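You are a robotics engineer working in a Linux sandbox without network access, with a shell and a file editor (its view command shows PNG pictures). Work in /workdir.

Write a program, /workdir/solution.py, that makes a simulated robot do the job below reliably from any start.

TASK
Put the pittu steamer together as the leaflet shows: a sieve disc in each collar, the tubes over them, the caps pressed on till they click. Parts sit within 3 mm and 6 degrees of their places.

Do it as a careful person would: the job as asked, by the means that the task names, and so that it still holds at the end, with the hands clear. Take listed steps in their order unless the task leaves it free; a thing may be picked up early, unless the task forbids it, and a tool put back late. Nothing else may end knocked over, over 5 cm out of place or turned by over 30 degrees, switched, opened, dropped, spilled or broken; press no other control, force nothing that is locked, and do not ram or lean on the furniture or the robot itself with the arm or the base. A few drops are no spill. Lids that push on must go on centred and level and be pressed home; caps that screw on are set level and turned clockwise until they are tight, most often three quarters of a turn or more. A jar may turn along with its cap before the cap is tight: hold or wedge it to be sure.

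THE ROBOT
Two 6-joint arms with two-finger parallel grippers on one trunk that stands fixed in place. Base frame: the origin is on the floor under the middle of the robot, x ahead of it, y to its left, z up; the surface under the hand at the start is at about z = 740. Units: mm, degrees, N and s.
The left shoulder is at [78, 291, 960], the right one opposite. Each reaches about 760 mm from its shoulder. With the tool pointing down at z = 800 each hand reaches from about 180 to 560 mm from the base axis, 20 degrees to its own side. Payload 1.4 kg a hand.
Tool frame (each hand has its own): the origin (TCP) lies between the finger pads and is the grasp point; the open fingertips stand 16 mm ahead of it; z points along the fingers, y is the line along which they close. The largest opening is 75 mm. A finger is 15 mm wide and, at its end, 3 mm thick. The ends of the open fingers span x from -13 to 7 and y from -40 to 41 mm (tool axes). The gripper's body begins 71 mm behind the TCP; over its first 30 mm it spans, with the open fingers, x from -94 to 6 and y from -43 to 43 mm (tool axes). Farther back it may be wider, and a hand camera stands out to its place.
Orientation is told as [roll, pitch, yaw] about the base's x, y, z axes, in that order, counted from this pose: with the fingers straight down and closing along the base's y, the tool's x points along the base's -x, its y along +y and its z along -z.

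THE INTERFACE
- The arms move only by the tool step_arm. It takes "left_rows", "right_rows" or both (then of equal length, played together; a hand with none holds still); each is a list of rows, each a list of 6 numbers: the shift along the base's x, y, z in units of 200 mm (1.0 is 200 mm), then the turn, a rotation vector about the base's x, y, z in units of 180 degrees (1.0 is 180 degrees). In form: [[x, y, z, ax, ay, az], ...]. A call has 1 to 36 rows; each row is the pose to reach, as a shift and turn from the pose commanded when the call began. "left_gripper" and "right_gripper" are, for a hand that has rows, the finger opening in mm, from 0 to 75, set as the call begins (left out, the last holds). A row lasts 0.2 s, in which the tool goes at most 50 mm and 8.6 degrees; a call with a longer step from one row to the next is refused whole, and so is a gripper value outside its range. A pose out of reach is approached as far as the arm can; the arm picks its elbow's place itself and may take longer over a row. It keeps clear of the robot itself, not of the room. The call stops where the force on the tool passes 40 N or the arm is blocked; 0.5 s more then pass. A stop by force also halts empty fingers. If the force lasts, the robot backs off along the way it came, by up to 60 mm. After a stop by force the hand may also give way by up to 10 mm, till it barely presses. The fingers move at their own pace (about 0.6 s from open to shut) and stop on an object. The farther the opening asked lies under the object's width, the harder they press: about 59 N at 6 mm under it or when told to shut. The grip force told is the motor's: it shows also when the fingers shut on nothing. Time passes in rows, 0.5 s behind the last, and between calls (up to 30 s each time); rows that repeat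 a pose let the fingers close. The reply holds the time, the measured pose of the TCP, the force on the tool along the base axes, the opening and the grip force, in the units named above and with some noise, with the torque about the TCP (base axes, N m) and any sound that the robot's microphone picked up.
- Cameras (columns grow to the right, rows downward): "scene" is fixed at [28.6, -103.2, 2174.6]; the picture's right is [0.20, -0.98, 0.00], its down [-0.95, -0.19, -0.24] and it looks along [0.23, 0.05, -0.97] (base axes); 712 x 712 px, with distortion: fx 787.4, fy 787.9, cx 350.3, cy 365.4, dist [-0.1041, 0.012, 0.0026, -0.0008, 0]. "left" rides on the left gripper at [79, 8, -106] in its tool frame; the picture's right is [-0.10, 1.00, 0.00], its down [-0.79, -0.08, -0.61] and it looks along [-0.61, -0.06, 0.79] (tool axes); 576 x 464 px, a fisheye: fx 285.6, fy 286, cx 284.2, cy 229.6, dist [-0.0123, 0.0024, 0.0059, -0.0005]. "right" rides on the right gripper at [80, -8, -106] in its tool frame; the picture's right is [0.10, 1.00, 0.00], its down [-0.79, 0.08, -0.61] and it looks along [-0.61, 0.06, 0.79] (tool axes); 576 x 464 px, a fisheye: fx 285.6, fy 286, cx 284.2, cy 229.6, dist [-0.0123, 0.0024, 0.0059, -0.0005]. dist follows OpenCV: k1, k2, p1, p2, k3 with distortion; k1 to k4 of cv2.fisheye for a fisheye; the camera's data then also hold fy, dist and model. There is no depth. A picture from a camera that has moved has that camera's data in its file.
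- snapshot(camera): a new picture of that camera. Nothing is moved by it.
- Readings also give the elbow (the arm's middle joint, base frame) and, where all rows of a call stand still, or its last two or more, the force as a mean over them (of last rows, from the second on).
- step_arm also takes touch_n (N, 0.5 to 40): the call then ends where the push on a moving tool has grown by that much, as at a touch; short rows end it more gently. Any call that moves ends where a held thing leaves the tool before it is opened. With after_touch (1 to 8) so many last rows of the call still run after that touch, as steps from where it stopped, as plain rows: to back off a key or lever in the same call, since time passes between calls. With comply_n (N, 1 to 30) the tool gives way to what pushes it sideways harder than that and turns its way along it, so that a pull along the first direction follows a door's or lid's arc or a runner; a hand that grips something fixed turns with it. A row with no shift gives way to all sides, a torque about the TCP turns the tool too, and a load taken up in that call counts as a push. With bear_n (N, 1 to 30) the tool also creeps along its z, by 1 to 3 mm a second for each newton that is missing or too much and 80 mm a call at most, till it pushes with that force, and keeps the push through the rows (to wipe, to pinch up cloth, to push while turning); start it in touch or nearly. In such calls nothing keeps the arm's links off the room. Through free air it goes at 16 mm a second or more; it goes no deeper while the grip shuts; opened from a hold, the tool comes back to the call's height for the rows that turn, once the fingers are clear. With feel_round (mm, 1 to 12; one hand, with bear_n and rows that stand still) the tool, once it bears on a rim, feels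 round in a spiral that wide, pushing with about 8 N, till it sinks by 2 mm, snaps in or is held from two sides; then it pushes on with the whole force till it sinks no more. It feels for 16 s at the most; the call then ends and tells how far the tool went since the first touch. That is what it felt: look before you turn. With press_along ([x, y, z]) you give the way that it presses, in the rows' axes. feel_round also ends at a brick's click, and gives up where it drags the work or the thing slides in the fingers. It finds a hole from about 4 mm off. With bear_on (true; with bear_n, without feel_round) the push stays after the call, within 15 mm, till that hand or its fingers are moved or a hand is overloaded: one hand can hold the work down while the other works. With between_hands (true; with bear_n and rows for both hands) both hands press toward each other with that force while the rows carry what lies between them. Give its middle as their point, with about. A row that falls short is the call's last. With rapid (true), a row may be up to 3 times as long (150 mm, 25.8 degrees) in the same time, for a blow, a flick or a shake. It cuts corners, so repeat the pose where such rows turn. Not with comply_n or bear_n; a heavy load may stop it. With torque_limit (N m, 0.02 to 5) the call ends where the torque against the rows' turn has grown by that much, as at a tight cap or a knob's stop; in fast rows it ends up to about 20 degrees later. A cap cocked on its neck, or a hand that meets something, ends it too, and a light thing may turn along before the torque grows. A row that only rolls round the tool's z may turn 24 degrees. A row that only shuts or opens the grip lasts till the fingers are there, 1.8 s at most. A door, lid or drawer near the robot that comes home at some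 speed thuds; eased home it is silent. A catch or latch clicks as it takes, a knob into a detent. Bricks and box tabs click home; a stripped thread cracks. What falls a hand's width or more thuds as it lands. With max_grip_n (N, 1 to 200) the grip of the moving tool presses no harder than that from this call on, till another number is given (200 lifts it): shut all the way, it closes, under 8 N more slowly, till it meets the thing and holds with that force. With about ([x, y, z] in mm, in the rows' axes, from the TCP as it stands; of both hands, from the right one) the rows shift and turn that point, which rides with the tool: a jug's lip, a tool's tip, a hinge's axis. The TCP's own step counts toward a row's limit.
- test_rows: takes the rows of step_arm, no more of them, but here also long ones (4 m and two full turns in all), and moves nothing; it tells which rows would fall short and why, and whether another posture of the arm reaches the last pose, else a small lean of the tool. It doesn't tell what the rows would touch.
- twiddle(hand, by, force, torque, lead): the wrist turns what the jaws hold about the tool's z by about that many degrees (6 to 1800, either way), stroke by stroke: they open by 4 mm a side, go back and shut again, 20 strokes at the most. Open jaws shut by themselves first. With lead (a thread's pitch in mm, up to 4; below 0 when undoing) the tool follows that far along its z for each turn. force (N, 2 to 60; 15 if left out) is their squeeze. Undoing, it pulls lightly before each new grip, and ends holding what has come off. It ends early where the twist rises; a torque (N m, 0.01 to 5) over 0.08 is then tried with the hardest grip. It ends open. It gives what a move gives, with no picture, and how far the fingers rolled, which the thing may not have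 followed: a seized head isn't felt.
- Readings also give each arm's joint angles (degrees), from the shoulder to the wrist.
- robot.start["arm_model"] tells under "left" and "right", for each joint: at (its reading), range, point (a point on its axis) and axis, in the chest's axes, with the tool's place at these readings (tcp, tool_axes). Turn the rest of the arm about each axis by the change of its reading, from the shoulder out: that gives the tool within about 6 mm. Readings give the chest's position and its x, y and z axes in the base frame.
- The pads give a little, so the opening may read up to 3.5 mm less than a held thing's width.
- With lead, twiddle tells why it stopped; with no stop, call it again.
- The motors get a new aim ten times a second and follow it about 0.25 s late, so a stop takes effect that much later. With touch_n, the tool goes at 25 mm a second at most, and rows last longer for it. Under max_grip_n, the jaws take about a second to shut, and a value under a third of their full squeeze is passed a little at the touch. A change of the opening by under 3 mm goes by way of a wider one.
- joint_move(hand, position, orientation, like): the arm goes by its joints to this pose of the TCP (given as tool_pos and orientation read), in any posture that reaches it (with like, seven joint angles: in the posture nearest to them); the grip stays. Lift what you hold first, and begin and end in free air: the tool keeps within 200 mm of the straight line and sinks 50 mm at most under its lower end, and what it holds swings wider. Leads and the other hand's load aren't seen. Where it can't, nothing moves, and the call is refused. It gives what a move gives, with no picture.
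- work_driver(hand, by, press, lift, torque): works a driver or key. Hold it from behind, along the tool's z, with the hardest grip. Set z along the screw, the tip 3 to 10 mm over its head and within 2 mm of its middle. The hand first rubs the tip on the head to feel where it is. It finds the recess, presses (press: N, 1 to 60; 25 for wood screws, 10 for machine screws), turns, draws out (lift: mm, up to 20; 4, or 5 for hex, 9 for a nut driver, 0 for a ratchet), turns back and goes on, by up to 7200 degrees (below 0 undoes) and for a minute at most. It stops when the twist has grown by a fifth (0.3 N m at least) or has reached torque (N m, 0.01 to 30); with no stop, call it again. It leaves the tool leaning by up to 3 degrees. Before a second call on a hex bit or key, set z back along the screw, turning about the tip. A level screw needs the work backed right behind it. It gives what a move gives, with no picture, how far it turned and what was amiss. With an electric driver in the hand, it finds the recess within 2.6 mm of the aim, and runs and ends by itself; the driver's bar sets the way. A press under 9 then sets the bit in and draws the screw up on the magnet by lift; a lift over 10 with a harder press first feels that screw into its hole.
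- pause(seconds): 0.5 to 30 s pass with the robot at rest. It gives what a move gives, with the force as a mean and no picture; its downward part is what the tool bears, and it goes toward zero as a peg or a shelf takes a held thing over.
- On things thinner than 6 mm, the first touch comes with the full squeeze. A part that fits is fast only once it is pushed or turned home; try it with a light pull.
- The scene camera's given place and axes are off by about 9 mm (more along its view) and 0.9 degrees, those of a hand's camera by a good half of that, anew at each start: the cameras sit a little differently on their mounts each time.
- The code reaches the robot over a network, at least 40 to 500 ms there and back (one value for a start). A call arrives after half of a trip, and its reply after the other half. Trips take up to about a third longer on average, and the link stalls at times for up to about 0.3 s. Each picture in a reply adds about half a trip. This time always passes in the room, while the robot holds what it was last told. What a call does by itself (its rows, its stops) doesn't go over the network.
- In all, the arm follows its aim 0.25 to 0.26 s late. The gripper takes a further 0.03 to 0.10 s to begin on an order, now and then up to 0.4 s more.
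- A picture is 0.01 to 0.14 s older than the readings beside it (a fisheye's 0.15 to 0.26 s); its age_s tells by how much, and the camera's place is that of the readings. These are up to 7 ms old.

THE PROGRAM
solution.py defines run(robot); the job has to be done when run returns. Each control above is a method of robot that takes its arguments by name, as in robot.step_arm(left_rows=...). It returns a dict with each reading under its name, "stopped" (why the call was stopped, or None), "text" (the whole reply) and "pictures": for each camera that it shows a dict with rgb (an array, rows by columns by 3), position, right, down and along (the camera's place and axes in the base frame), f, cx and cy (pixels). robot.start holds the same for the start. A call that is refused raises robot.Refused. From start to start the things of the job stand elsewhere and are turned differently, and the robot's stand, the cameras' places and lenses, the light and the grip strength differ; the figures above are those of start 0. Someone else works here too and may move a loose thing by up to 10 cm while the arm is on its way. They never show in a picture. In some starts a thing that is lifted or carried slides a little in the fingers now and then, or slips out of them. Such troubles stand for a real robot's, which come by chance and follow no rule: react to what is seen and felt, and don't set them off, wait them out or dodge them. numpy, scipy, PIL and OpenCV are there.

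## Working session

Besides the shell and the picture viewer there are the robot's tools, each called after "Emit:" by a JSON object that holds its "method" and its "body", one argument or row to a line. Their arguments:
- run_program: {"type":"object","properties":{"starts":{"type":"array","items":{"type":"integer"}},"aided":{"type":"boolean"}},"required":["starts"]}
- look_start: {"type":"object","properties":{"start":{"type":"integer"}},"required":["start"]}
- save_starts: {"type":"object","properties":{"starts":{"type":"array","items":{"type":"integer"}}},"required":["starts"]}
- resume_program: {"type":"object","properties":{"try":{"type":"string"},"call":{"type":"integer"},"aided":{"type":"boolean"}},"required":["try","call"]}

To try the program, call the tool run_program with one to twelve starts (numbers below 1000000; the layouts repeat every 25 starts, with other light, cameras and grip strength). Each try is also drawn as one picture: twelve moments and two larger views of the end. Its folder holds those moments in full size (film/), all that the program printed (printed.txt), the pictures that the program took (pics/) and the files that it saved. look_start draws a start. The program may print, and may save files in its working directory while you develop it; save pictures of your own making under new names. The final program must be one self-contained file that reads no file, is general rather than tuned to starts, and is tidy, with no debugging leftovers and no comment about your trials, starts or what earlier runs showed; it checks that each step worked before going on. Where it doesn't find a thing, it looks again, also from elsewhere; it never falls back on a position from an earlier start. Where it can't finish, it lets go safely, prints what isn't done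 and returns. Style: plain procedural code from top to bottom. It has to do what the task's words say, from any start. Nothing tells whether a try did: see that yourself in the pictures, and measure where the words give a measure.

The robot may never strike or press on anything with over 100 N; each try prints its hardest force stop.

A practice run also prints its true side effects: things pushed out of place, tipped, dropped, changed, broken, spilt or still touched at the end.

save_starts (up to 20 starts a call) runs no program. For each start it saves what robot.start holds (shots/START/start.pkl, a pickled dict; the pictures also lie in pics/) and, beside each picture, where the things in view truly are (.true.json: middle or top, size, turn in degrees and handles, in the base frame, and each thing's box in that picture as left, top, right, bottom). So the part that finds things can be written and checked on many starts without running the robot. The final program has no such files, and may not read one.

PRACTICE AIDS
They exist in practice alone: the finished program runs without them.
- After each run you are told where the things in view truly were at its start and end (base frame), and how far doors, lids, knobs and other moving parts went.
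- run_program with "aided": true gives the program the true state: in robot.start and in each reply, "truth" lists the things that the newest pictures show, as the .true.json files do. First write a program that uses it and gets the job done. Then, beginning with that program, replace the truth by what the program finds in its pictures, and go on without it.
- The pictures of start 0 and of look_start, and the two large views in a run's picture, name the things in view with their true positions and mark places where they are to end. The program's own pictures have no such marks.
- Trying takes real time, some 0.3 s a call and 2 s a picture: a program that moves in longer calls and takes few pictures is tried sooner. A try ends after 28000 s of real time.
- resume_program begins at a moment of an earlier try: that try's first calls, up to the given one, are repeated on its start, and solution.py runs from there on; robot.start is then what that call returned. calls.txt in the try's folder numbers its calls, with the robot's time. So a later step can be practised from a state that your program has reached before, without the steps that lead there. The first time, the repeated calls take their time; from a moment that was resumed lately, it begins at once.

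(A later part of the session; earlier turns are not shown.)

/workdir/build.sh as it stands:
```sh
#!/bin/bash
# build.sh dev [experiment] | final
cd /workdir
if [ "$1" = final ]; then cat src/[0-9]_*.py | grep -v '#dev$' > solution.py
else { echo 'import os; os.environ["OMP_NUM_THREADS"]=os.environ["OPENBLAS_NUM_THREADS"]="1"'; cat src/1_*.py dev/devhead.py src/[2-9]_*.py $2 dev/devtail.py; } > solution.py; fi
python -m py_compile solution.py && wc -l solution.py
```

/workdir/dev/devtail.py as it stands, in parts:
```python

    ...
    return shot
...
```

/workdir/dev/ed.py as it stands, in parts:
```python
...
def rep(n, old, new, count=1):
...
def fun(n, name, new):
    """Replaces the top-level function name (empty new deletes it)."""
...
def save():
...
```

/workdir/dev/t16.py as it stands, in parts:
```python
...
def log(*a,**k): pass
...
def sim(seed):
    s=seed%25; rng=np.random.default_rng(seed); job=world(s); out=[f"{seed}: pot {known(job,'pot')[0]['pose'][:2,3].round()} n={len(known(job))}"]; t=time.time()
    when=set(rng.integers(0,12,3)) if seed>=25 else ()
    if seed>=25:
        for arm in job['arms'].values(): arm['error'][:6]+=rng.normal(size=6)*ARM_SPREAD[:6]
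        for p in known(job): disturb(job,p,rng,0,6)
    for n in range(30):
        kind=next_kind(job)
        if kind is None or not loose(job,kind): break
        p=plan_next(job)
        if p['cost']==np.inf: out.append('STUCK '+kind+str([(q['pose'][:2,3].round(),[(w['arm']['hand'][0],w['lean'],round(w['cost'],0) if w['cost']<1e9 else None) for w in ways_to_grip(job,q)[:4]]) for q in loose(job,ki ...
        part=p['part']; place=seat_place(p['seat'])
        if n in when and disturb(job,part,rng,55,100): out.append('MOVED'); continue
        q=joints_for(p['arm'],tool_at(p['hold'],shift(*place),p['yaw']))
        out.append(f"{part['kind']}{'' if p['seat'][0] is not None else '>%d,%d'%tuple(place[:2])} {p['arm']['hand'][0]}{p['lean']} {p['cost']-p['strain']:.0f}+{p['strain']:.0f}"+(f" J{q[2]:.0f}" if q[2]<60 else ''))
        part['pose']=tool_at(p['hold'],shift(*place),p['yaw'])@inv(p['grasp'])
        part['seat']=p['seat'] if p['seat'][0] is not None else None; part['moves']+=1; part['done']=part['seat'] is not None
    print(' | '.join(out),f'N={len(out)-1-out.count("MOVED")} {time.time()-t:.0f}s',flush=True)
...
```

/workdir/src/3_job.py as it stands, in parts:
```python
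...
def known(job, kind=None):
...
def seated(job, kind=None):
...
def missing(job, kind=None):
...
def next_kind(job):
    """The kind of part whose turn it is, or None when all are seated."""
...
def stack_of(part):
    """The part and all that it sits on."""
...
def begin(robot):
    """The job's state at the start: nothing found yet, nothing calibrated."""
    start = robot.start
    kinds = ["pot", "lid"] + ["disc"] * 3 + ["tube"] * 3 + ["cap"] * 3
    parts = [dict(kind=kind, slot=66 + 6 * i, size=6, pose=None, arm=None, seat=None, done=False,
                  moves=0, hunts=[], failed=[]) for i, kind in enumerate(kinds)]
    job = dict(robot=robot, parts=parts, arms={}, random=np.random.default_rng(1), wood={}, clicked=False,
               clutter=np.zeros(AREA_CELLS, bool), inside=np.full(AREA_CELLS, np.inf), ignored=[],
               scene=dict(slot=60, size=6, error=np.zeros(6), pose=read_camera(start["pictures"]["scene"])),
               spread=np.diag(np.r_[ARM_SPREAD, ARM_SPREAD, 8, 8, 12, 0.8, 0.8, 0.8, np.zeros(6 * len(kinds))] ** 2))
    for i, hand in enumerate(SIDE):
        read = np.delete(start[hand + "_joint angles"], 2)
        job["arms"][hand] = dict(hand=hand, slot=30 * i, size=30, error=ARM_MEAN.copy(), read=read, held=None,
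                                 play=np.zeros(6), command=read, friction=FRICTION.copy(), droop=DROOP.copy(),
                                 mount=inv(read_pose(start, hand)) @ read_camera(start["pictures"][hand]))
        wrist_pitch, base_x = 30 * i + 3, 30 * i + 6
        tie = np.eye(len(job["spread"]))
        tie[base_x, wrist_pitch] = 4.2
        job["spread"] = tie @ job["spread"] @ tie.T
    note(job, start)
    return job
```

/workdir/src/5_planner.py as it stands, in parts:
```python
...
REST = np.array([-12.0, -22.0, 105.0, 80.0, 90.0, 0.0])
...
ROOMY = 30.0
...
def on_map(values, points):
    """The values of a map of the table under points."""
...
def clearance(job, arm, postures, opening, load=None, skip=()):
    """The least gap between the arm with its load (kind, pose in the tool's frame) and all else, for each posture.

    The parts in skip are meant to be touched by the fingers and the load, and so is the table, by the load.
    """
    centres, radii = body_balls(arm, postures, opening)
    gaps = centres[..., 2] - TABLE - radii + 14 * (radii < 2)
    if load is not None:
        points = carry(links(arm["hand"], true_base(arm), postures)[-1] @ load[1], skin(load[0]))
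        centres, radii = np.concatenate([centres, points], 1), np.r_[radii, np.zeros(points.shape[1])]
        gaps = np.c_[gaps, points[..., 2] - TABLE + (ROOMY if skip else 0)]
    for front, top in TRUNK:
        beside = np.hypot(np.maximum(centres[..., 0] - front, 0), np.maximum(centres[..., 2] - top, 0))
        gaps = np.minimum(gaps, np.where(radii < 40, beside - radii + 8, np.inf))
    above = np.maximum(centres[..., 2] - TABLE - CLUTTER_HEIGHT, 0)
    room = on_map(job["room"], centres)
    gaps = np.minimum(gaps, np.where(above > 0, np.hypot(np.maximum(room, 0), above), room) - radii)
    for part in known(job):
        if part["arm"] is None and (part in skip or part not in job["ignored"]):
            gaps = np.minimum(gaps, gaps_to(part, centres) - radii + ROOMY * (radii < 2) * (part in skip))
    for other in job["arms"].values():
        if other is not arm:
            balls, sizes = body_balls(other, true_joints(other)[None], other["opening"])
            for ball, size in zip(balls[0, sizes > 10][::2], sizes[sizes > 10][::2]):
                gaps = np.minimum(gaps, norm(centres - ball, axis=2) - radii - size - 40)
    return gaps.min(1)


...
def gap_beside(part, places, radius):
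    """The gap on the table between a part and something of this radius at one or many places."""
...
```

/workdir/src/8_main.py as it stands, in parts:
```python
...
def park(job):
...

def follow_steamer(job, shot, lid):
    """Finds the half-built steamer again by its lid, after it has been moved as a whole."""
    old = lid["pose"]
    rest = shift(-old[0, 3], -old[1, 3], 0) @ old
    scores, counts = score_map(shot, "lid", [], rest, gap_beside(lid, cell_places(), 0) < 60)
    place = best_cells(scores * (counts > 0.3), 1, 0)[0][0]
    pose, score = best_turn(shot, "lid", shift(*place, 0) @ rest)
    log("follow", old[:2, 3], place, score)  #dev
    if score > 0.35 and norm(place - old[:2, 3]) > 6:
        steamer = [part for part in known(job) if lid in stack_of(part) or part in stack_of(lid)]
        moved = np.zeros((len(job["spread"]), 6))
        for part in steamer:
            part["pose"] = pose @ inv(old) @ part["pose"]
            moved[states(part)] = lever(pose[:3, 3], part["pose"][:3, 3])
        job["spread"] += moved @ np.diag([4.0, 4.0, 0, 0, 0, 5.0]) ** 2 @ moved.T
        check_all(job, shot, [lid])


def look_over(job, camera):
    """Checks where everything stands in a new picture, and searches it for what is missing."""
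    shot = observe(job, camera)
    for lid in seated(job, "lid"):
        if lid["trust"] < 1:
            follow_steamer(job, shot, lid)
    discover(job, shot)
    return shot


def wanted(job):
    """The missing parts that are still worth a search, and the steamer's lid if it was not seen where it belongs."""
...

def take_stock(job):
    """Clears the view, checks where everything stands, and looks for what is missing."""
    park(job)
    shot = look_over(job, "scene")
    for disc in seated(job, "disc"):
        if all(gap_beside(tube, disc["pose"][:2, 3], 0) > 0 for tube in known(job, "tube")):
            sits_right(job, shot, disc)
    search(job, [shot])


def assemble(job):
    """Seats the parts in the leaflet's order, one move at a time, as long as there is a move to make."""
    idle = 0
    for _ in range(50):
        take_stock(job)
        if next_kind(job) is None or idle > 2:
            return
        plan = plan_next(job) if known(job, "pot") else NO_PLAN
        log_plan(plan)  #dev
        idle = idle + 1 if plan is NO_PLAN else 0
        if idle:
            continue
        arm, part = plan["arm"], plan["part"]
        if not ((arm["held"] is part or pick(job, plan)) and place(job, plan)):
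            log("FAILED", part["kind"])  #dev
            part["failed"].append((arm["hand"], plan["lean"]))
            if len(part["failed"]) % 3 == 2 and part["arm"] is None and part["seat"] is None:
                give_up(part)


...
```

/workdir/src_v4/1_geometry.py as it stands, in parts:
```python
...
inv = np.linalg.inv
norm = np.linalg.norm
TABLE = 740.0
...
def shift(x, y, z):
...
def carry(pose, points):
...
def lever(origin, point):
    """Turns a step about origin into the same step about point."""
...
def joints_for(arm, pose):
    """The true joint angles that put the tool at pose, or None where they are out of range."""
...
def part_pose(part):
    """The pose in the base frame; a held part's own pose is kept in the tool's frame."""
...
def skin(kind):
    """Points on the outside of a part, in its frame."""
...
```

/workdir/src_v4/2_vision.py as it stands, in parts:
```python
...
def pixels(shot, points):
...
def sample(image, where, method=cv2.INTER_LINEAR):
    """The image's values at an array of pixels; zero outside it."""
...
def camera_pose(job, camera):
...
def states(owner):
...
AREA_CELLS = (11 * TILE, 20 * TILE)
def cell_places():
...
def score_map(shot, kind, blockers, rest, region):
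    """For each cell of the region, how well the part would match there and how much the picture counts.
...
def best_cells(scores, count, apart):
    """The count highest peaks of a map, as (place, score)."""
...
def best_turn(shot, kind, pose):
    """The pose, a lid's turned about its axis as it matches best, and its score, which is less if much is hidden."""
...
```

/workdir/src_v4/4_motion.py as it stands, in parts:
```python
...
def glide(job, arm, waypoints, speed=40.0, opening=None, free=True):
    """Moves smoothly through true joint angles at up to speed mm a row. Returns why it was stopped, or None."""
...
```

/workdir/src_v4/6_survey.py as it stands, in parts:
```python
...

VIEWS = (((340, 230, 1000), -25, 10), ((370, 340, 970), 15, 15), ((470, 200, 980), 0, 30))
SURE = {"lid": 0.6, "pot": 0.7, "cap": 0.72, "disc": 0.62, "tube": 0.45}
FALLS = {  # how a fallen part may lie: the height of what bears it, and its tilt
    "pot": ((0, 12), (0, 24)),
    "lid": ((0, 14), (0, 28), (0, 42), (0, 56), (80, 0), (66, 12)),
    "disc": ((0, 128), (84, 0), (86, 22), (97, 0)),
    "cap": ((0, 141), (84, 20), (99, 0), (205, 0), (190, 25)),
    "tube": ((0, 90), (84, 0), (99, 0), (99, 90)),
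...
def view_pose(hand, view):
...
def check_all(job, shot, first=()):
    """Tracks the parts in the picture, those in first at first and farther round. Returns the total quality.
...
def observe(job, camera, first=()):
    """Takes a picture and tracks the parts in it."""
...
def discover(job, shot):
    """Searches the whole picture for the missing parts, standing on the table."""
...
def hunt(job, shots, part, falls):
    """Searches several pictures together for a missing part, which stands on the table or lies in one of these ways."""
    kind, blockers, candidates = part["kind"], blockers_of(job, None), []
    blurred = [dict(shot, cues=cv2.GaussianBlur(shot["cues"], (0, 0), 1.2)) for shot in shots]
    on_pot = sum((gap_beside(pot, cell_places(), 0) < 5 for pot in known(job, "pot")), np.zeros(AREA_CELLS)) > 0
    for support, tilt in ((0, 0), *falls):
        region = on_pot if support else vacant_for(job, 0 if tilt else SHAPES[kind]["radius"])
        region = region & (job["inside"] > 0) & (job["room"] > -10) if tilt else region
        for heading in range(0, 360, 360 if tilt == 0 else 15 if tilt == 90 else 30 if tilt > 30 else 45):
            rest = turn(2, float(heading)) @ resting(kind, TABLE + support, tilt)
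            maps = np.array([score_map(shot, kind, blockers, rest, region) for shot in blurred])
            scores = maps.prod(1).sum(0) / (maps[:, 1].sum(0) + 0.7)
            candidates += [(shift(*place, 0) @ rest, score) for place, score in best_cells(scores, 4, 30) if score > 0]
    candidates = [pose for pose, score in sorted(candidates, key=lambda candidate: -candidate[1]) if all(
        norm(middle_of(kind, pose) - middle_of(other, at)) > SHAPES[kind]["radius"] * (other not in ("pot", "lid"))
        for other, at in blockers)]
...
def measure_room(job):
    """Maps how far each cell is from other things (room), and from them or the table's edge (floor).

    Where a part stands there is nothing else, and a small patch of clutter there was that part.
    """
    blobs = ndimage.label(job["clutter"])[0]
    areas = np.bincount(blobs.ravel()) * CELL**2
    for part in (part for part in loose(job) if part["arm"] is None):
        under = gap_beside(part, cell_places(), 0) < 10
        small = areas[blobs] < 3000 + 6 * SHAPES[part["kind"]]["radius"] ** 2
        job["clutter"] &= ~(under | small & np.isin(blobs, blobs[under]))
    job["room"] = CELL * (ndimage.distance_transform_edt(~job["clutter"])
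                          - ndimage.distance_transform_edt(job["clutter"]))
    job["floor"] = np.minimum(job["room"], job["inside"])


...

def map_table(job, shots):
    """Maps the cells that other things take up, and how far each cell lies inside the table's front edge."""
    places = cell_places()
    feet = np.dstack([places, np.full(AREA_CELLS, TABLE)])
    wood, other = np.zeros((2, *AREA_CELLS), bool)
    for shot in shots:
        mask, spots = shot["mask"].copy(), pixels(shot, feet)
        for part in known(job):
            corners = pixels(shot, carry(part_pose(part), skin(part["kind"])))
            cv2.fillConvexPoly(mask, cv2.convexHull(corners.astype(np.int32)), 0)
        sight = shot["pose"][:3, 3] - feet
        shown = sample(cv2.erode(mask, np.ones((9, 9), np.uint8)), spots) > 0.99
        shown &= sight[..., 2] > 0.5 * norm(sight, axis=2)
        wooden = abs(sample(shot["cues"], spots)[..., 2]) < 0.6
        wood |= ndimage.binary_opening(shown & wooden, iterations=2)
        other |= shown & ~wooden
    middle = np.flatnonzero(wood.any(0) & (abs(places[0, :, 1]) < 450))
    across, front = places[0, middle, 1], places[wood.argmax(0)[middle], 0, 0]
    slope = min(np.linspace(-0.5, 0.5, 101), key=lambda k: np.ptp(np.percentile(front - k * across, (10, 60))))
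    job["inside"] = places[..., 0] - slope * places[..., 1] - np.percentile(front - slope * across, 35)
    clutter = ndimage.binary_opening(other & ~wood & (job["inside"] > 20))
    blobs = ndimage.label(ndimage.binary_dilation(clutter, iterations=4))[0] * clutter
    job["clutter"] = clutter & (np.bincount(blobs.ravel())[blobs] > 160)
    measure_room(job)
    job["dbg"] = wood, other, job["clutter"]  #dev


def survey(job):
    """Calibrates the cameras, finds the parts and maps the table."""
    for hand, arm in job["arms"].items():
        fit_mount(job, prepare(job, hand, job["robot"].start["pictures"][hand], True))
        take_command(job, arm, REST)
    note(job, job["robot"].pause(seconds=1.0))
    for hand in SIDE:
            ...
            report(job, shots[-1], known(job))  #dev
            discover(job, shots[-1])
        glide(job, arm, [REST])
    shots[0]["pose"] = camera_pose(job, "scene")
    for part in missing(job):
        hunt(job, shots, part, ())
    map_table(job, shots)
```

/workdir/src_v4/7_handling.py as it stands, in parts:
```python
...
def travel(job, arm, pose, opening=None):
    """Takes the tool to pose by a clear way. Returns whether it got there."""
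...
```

```bash
cd /workdir/dev && python - <<'E'
from ed import *
rep(6,'VIEWS = (((340, 230, 1000), -25, 10), ((370, 340, 970), 15, 15), ((470, 200, 980), 0, 30))',
      'VIEWS = (((340, 230, 1000), -25, 10), ((370, 340, 970), 15, 15), ((470, 200, 980), 0, 30), ((260, 310, 990), -10, 8))')
rep(6,'(job["inside"] > 0) & (job["room"] > -10) if tilt','(job["floor"] > 0) if tilt')
fun(6,'map_table','''
def table_cells(job, shot):
    """The cells in which the picture shows the bare table, and those in which it shows a thing that is no part."""
    feet = np.dstack([cell_places(), np.full(AREA_CELLS, TABLE)])
    mask, spots, sight = shot["mask"].copy(), pixels(shot, feet), shot["pose"][:3, 3] - feet
    for part in known(job):
        corners = pixels(shot, carry(part_pose(part), skin(part["kind"])))
        cv2.fillConvexPoly(mask, cv2.convexHull(corners.astype(np.int32)), 0)
    shown = sample(cv2.erode(mask, np.ones((9, 9), np.uint8)), spots) > 0.99
    shown &= sight[..., 2] > 0.5 * norm(sight, axis=2)
    wooden = abs(sample(shot["cues"], spots)[..., 2]) < 0.6
    return ndimage.binary_opening(shown & wooden, iterations=2), shown & ~wooden


def map_table(job, shots):
    """Maps the cells that other things take up, and how far each cell lies inside the table's front edge."""
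    places, (wood, other) = cell_places(), np.any([table_cells(job, shot) for shot in shots], axis=0)
    middle = np.flatnonzero(wood.any(0) & (abs(places[0, :, 1]) < 450))
    across, front = places[0, middle, 1], places[wood.argmax(0)[middle], 0, 0]
    slope = min(np.linspace(-0.5, 0.5, 101), key=lambda k: np.ptp(np.percentile(front - k * across, (10, 60))))
    job["inside"] = places[..., 0] - slope * places[..., 1] - np.percentile(front - slope * across, 35)
    clutter = ndimage.binary_opening(other & ~wood & (job["inside"] > 20))
    blobs = ndimage.label(ndimage.binary_dilation(clutter, iterations=4))[0] * clutter
    job["clutter"] = clutter & (np.bincount(blobs.ravel())[blobs] > 160)
    measure_room(job)
    job["dbg"] = wood, other, job["clutter"]  #dev


def follow_steamer(job, shot, lid):
    """Finds the half-built steamer again by its lid, after it has been moved as a whole."""
    old = lid["pose"]
    rest = shift(-old[0, 3], -old[1, 3], 0) @ old
    scores, counts = score_map(shot, "lid", [], rest, gap_beside(lid, cell_places(), 0) < 60)
    place = best_cells(scores * (counts > 0.3), 1, 0)[0][0]
    pose, score = best_turn(shot, "lid", shift(*place, 0) @ rest)
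    log("follow", old[:2, 3], place, score)  #dev
    if score > 0.35 and norm(place - old[:2, 3]) > 6:
        steamer = [part for part in known(job) if lid in stack_of(part) or part in stack_of(lid)]
        moved = np.zeros((len(job["spread"]), 6))
        for part in steamer:
            part["pose"] = pose @ inv(old) @ part["pose"]
            moved[states(part)] = lever(pose[:3, 3], part["pose"][:3, 3])
        job["spread"] += moved @ np.diag([4.0, 4.0, 0, 0, 0, 5.0]) ** 2 @ moved.T
        check_all(job, shot, [lid])


def look_over(job, camera):
    """Checks where everything stands in a new picture, refines the map and searches for what is missing."""
    shot = observe(job, camera)
    for lid in seated(job, "lid"):
        if lid["trust"] < 1:
            follow_steamer(job, shot, lid)
    job["clutter"] &= ~table_cells(job, shot)[0]
    discover(job, shot)
    return shot
''')
fun(8,'follow_steamer','')
fun(8,'look_over','')
rep(6,'''    blobs = ndimage.label(job["clutter"])[0]
    areas''','''    job["clutter"] = ndimage.binary_fill_holes(job["clutter"])
    blobs = ndimage.label(job["clutter"])[0]
    areas''')
rep(6,'''            discover(job, shots[-1])
        glide(job, arm, [REST])
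    shots[0]["pose"] = camera_pose(job, "scene")
''','''            discover(job, shots[-1])
            if view is VIEWS[2]:
                shots.append(look_over(job, "scene"))
        glide(job, arm, [REST])
    shots = [dict(shot, pose=camera_pose(job, "scene")) if shot["camera"] == "scene" else shot for shot in shots]
''')
fun(8,'search','''
def search(job, shots, thorough):
    """Looks round from the empty hands while something is wanted, and at last hunts for it in all the pictures."""
    for hand, arm in job["arms"].items():
        for view in VIEWS:
            for rise in (0, 40, 80) if (thorough or wanted(job)) and arm["held"] is None else ():
                pose = shift(0, 0, rise) @ view_pose(hand, view)
                joints = joints_for(arm, pose)
                roomy = joints is not None and clearance(job, arm, joints[None], 75)[0] > ROOMY
                if roomy and travel(job, arm, pose, 75):
                    shots += [look_over(job, camera) for camera in [hand] + ["scene"] * (view is VIEWS[2])]
                    break
        park(job)
    for part in wanted(job):
        if part["pose"] is None:
            hunt(job, shots, part, FALLS[part["kind"]])
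''')
rep(8,'def take_stock(job):','def take_stock(job, thorough):')
rep(8,'    search(job, [shot])','    search(job, [shot], thorough)')
rep(8,'''    """Seats the parts in the leaflet's order, one move at a time, as long as there is a move to make."""
    idle = 0
    for _ in range(50):
        take_stock(job)
        if next_kind(job) is None or idle > 2:
            return
''','''    """Seats the parts in the leaflet's order, one move at a time.

    Where there is no move to make it looks round again, and then goes closer to the map's clutter, which is drawn wide.
    """
    idle = 0
    for _ in range(60):
        take_stock(job, idle == 1)
        if next_kind(job) is None or idle > 3:
            return
        job["leeway"] = 9.0 * max(idle - 1, 0)
''')
rep(3,'inside=np.full(AREA_CELLS, np.inf), ignored=[],','inside=np.full(AREA_CELLS, np.inf), ignored=[], leeway=0.0,')
rep(5,'    room = on_map(job["room"], centres)\n','    room = on_map(job["room"], centres) + job["leeway"]\n')
save()
E
sed -i 's/        p=plan_next(job)$/        for lee in (0,9,18):\n            job["leeway"]=lee; p=plan_next(job)\n            if p is not NO_PLAN: break\n        if lee: out.append(f"LEEWAY{lee}")/' t16.py
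time python t16.py 25 125 > /tmp/t16.txt 2>&1; grep -c . /tmp/t16.txt;  sort -n /tmp/t16.txt | grep -E "STUCK|LEEWAY|Error|N=1[5-9]|N=2|[ +][5-9][0-9][ +]|[ +]1[0-9][0-9][ +]" | cut -c1-620
```

```text
Still running in the background as job /tmp/bash_jobs.1000/48d49597f9c4 (pid 8317).
```

```bash
cat /tmp/bash_jobs.1000/48d49597f9c4/stdout | cut -c1-560; cat /tmp/bash_jobs.1000/48d49597f9c4/stderr
```

```text
100
39: pot [629.  14.] n=11 | cap>450,-490 r26 20+2 | pot>486,-30 r45 11+12 | MOVED | lid>510,450 l52 105+20 | lid l26 3+2 | disc l26 9+3 | MOVED | disc r18 6+1 | disc l18 6+1 | tube r39 16+6 | tube r33 16+10 | MOVED | tube>530,-290 r68 32+17 | tube r18 6+15 | cap r26 11+2 | cap r33 10+4 | cap r39 11+9 N=14 21s
43: pot [625. -85.] n=11 | cap>410,-550 r26 12+2 | cap>490,390 l26 19+2 | disc>410,210 l18 25+6 | pot>446,-14 r33 8+4 | MOVED | lid l26 10+2 | MOVED | MOVED | disc r26 8+2 | disc l18 6+1 | disc l18 6+1 | tube r26 11+8 | tube r26 12+11 | tube>490,-290 r68 22+20 | tube r33 15+10 | cap l26 8+2 | cap r33 4+6 | cap r18 1+1 N=15 25s
45: pot [597.  69.] n=11 | disc>470,190 l18 24+6 | pot>446,-38 l26 8+2 | lid l26 4+2 | disc r18 10+1 | disc l26 8+2 | disc l18 6+1 | MOVED | tube r33 15+4 | MOVED | tube r39 17+9 | tube r45 53+39 | MOVED | cap r33 4+6 | cap r26 2+2 | cap r33 6+4 N=12 20s
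46: pot [555.  62.] n=11 | disc>490,-350 r18 8+6 | pot>398,2 l26 3+2 | MOVED | lid l18 3+1 | disc r18 6+1 | disc l18 6+1 | MOVED | disc l18 6+1 | tube r26 11+3 | tube r33 15+7 | LEEWAY9 | MOVED | tube r45 23+42 | cap l26 2+2 | cap r18 1+1 | cap r18 3+1 N=13 22s
68: pot [625. -85.] n=11 | cap>410,-550 r26 12+2 | cap>490,370 l18 18+1 | disc>410,210 l18 25+6 | pot>446,-14 r33 8+4 | lid l26 5+2 | MOVED | MOVED | disc l26 8+3 | disc l18 6+1 | disc r39 14+6 | tube r26 11+8 | tube r26 12+11 | tube>490,-290 r68 23+20 | tube r33 15+10 | cap l26 8+2 | cap r33 4+6 | cap r18 1+1 N=15 21s
71: pot [555.  62.] n=11 | disc>490,-350 r18 8+6 | pot>398,2 l26 4+2 | lid l18 3+1 | MOVED | disc l18 6+1 | MOVED | disc l18 6+1 | disc r0 30+8 | tube r26 11+3 | tube r26 13+8 | tube>490,290 r82 54+20 J58 | MOVED | tube l26 11+13 | cap l26 2+2 | cap r18 1+1 | cap r18 2+1 N=13 19s
90: pot [541.  59.] n=11 | cap>490,-350 r18 5+1 | MOVED | lid l18 5+1 | disc l26 8+2 | MOVED | disc l18 6+1 | disc l18 11+1 | MOVED | tube r39 16+6 | tube>430,330 r75 71+20 J51 | tube r33 15+8 | tube l26 11+13 | cap l26 2+2 | cap r26 5+3 | cap r33 4+4 N=12 18s
93: pot [625. -85.] n=11 | cap>410,-550 r26 12+2 | cap>490,370 l18 17+1 | disc>410,210 l18 25+6 | pot>446,-14 r33 8+4 | lid l26 4+2 | disc r26 8+2 | disc l18 6+1 | MOVED | disc l18 6+1 | tube r26 11+8 | tube r26 11+11 | MOVED | tube>490,-290 r60 22+15 | tube r33 15+10 | cap l26 8+2 | cap r33 4+6 | cap r18 1+1 N=15 17s
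114: pot [629.  14.] n=11 | cap>470,-470 r26 20+2 | MOVED | pot>486,-30 l26 5+12 | lid l39 7+6 | disc r26 8+2 | disc l26 8+3 | disc l18 6+1 | tube r39 16+6 | MOVED | tube r26 11+13 | MOVED | LEEWAY9 | tube>530,-290 r75 59+20 | tube r18 6+15 | cap r26 11+2 | cap r33 10+4 | cap r39 14+9 N=14 23s
118: pot [625. -85.] n=11 | cap>410,-550 r26 12+2 | cap>490,390 l18 18+1 | disc>410,210 l18 25+6 | pot>446,-14 r33 7+4 | MOVED | lid l18 6+1 | disc r18 6+1 | MOVED | disc l18 6+1 | disc l18 6+1 | tube r33 15+4 | MOVED | tube r39 20+9 | tube>490,-290 r68 21+20 | tube r18 6+12 | cap r26 5+2 | cap l33 4+4 | cap r26 2+2 N=15 20s
121: pot [555.  62.] n=11 | disc>490,-330 r18 8+6 | pot>398,2 l26 5+2 | lid l18 2+1 | MOVED | MOVED | disc l18 6+1 | disc l18 6+1 | MOVED | disc r18 7+1 | tube r26 11+3 | tube r26 14+8 | LEEWAY9 | tube>490,290 r82 42+19 J58 | tube l26 11+13 | cap l26 2+2 | cap r18 1+1 | cap r18 3+1 N=14 16s

real	15m5.213s
user	28m48.601s
sys	0m3.403s
```

```bash
cd /workdir && grep -l LOST runs/0*/dev.txt | while read f; do echo $f; grep -h LOST $f; done; echo; for d in runs/018_* runs/020_*; do echo "$(basename $d) $(grep -E 'look . [a-z]+\* ' $d/dev.txt | grep -oE '[a-z]+\* q[0-9.]+ s[0-9]+' | awk '{s=substr($3,2)+0; if (s>60) printf "%s%s ", $1,$3}')"; done; ./build.sh dev && cp solution.py versions/v021.py
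```

```text
runs/013_start22/dev.txt
[399 1027]   LOST from the hand tube 0.0
runs/014_start19/dev.txt
[52 142]   LOST from the hand pot 0.0
[186 489]   LOST from the hand tube 52.9
runs/014_start9/dev.txt
[67 184]   LOST from the hand lid 0.0
runs/015_start10/dev.txt
[608 1533]   LOST from the hand cap 0.0
runs/015_start101/dev.txt
[399 956]   LOST from the hand cap 0.0
runs/015_start103/dev.txt
[30 101]   LOST from the hand pot 0.0
runs/015_start2/dev.txt
[50 149]   LOST from the hand lid 0.0
runs/016_start13/dev.txt
[80 249]   LOST from the hand cap 0.1

018_start201 
018_start202 
018_start203 
018_start205 
018_start208 
018_start210 
018_start211 
018_start213 tube*s294 tube*s100 
018_start217 
018_start219 tube*s137 
018_start221 
018_start224 
020_start300 
020_start304 
020_start306 
020_start307 
020_start309 
020_start312 lid*s88 tube*s115 
020_start314 lid*s102 
020_start315 
020_start316 
020_start318 
020_start320 lid*s134 
020_start324 
2055 solution.py
```

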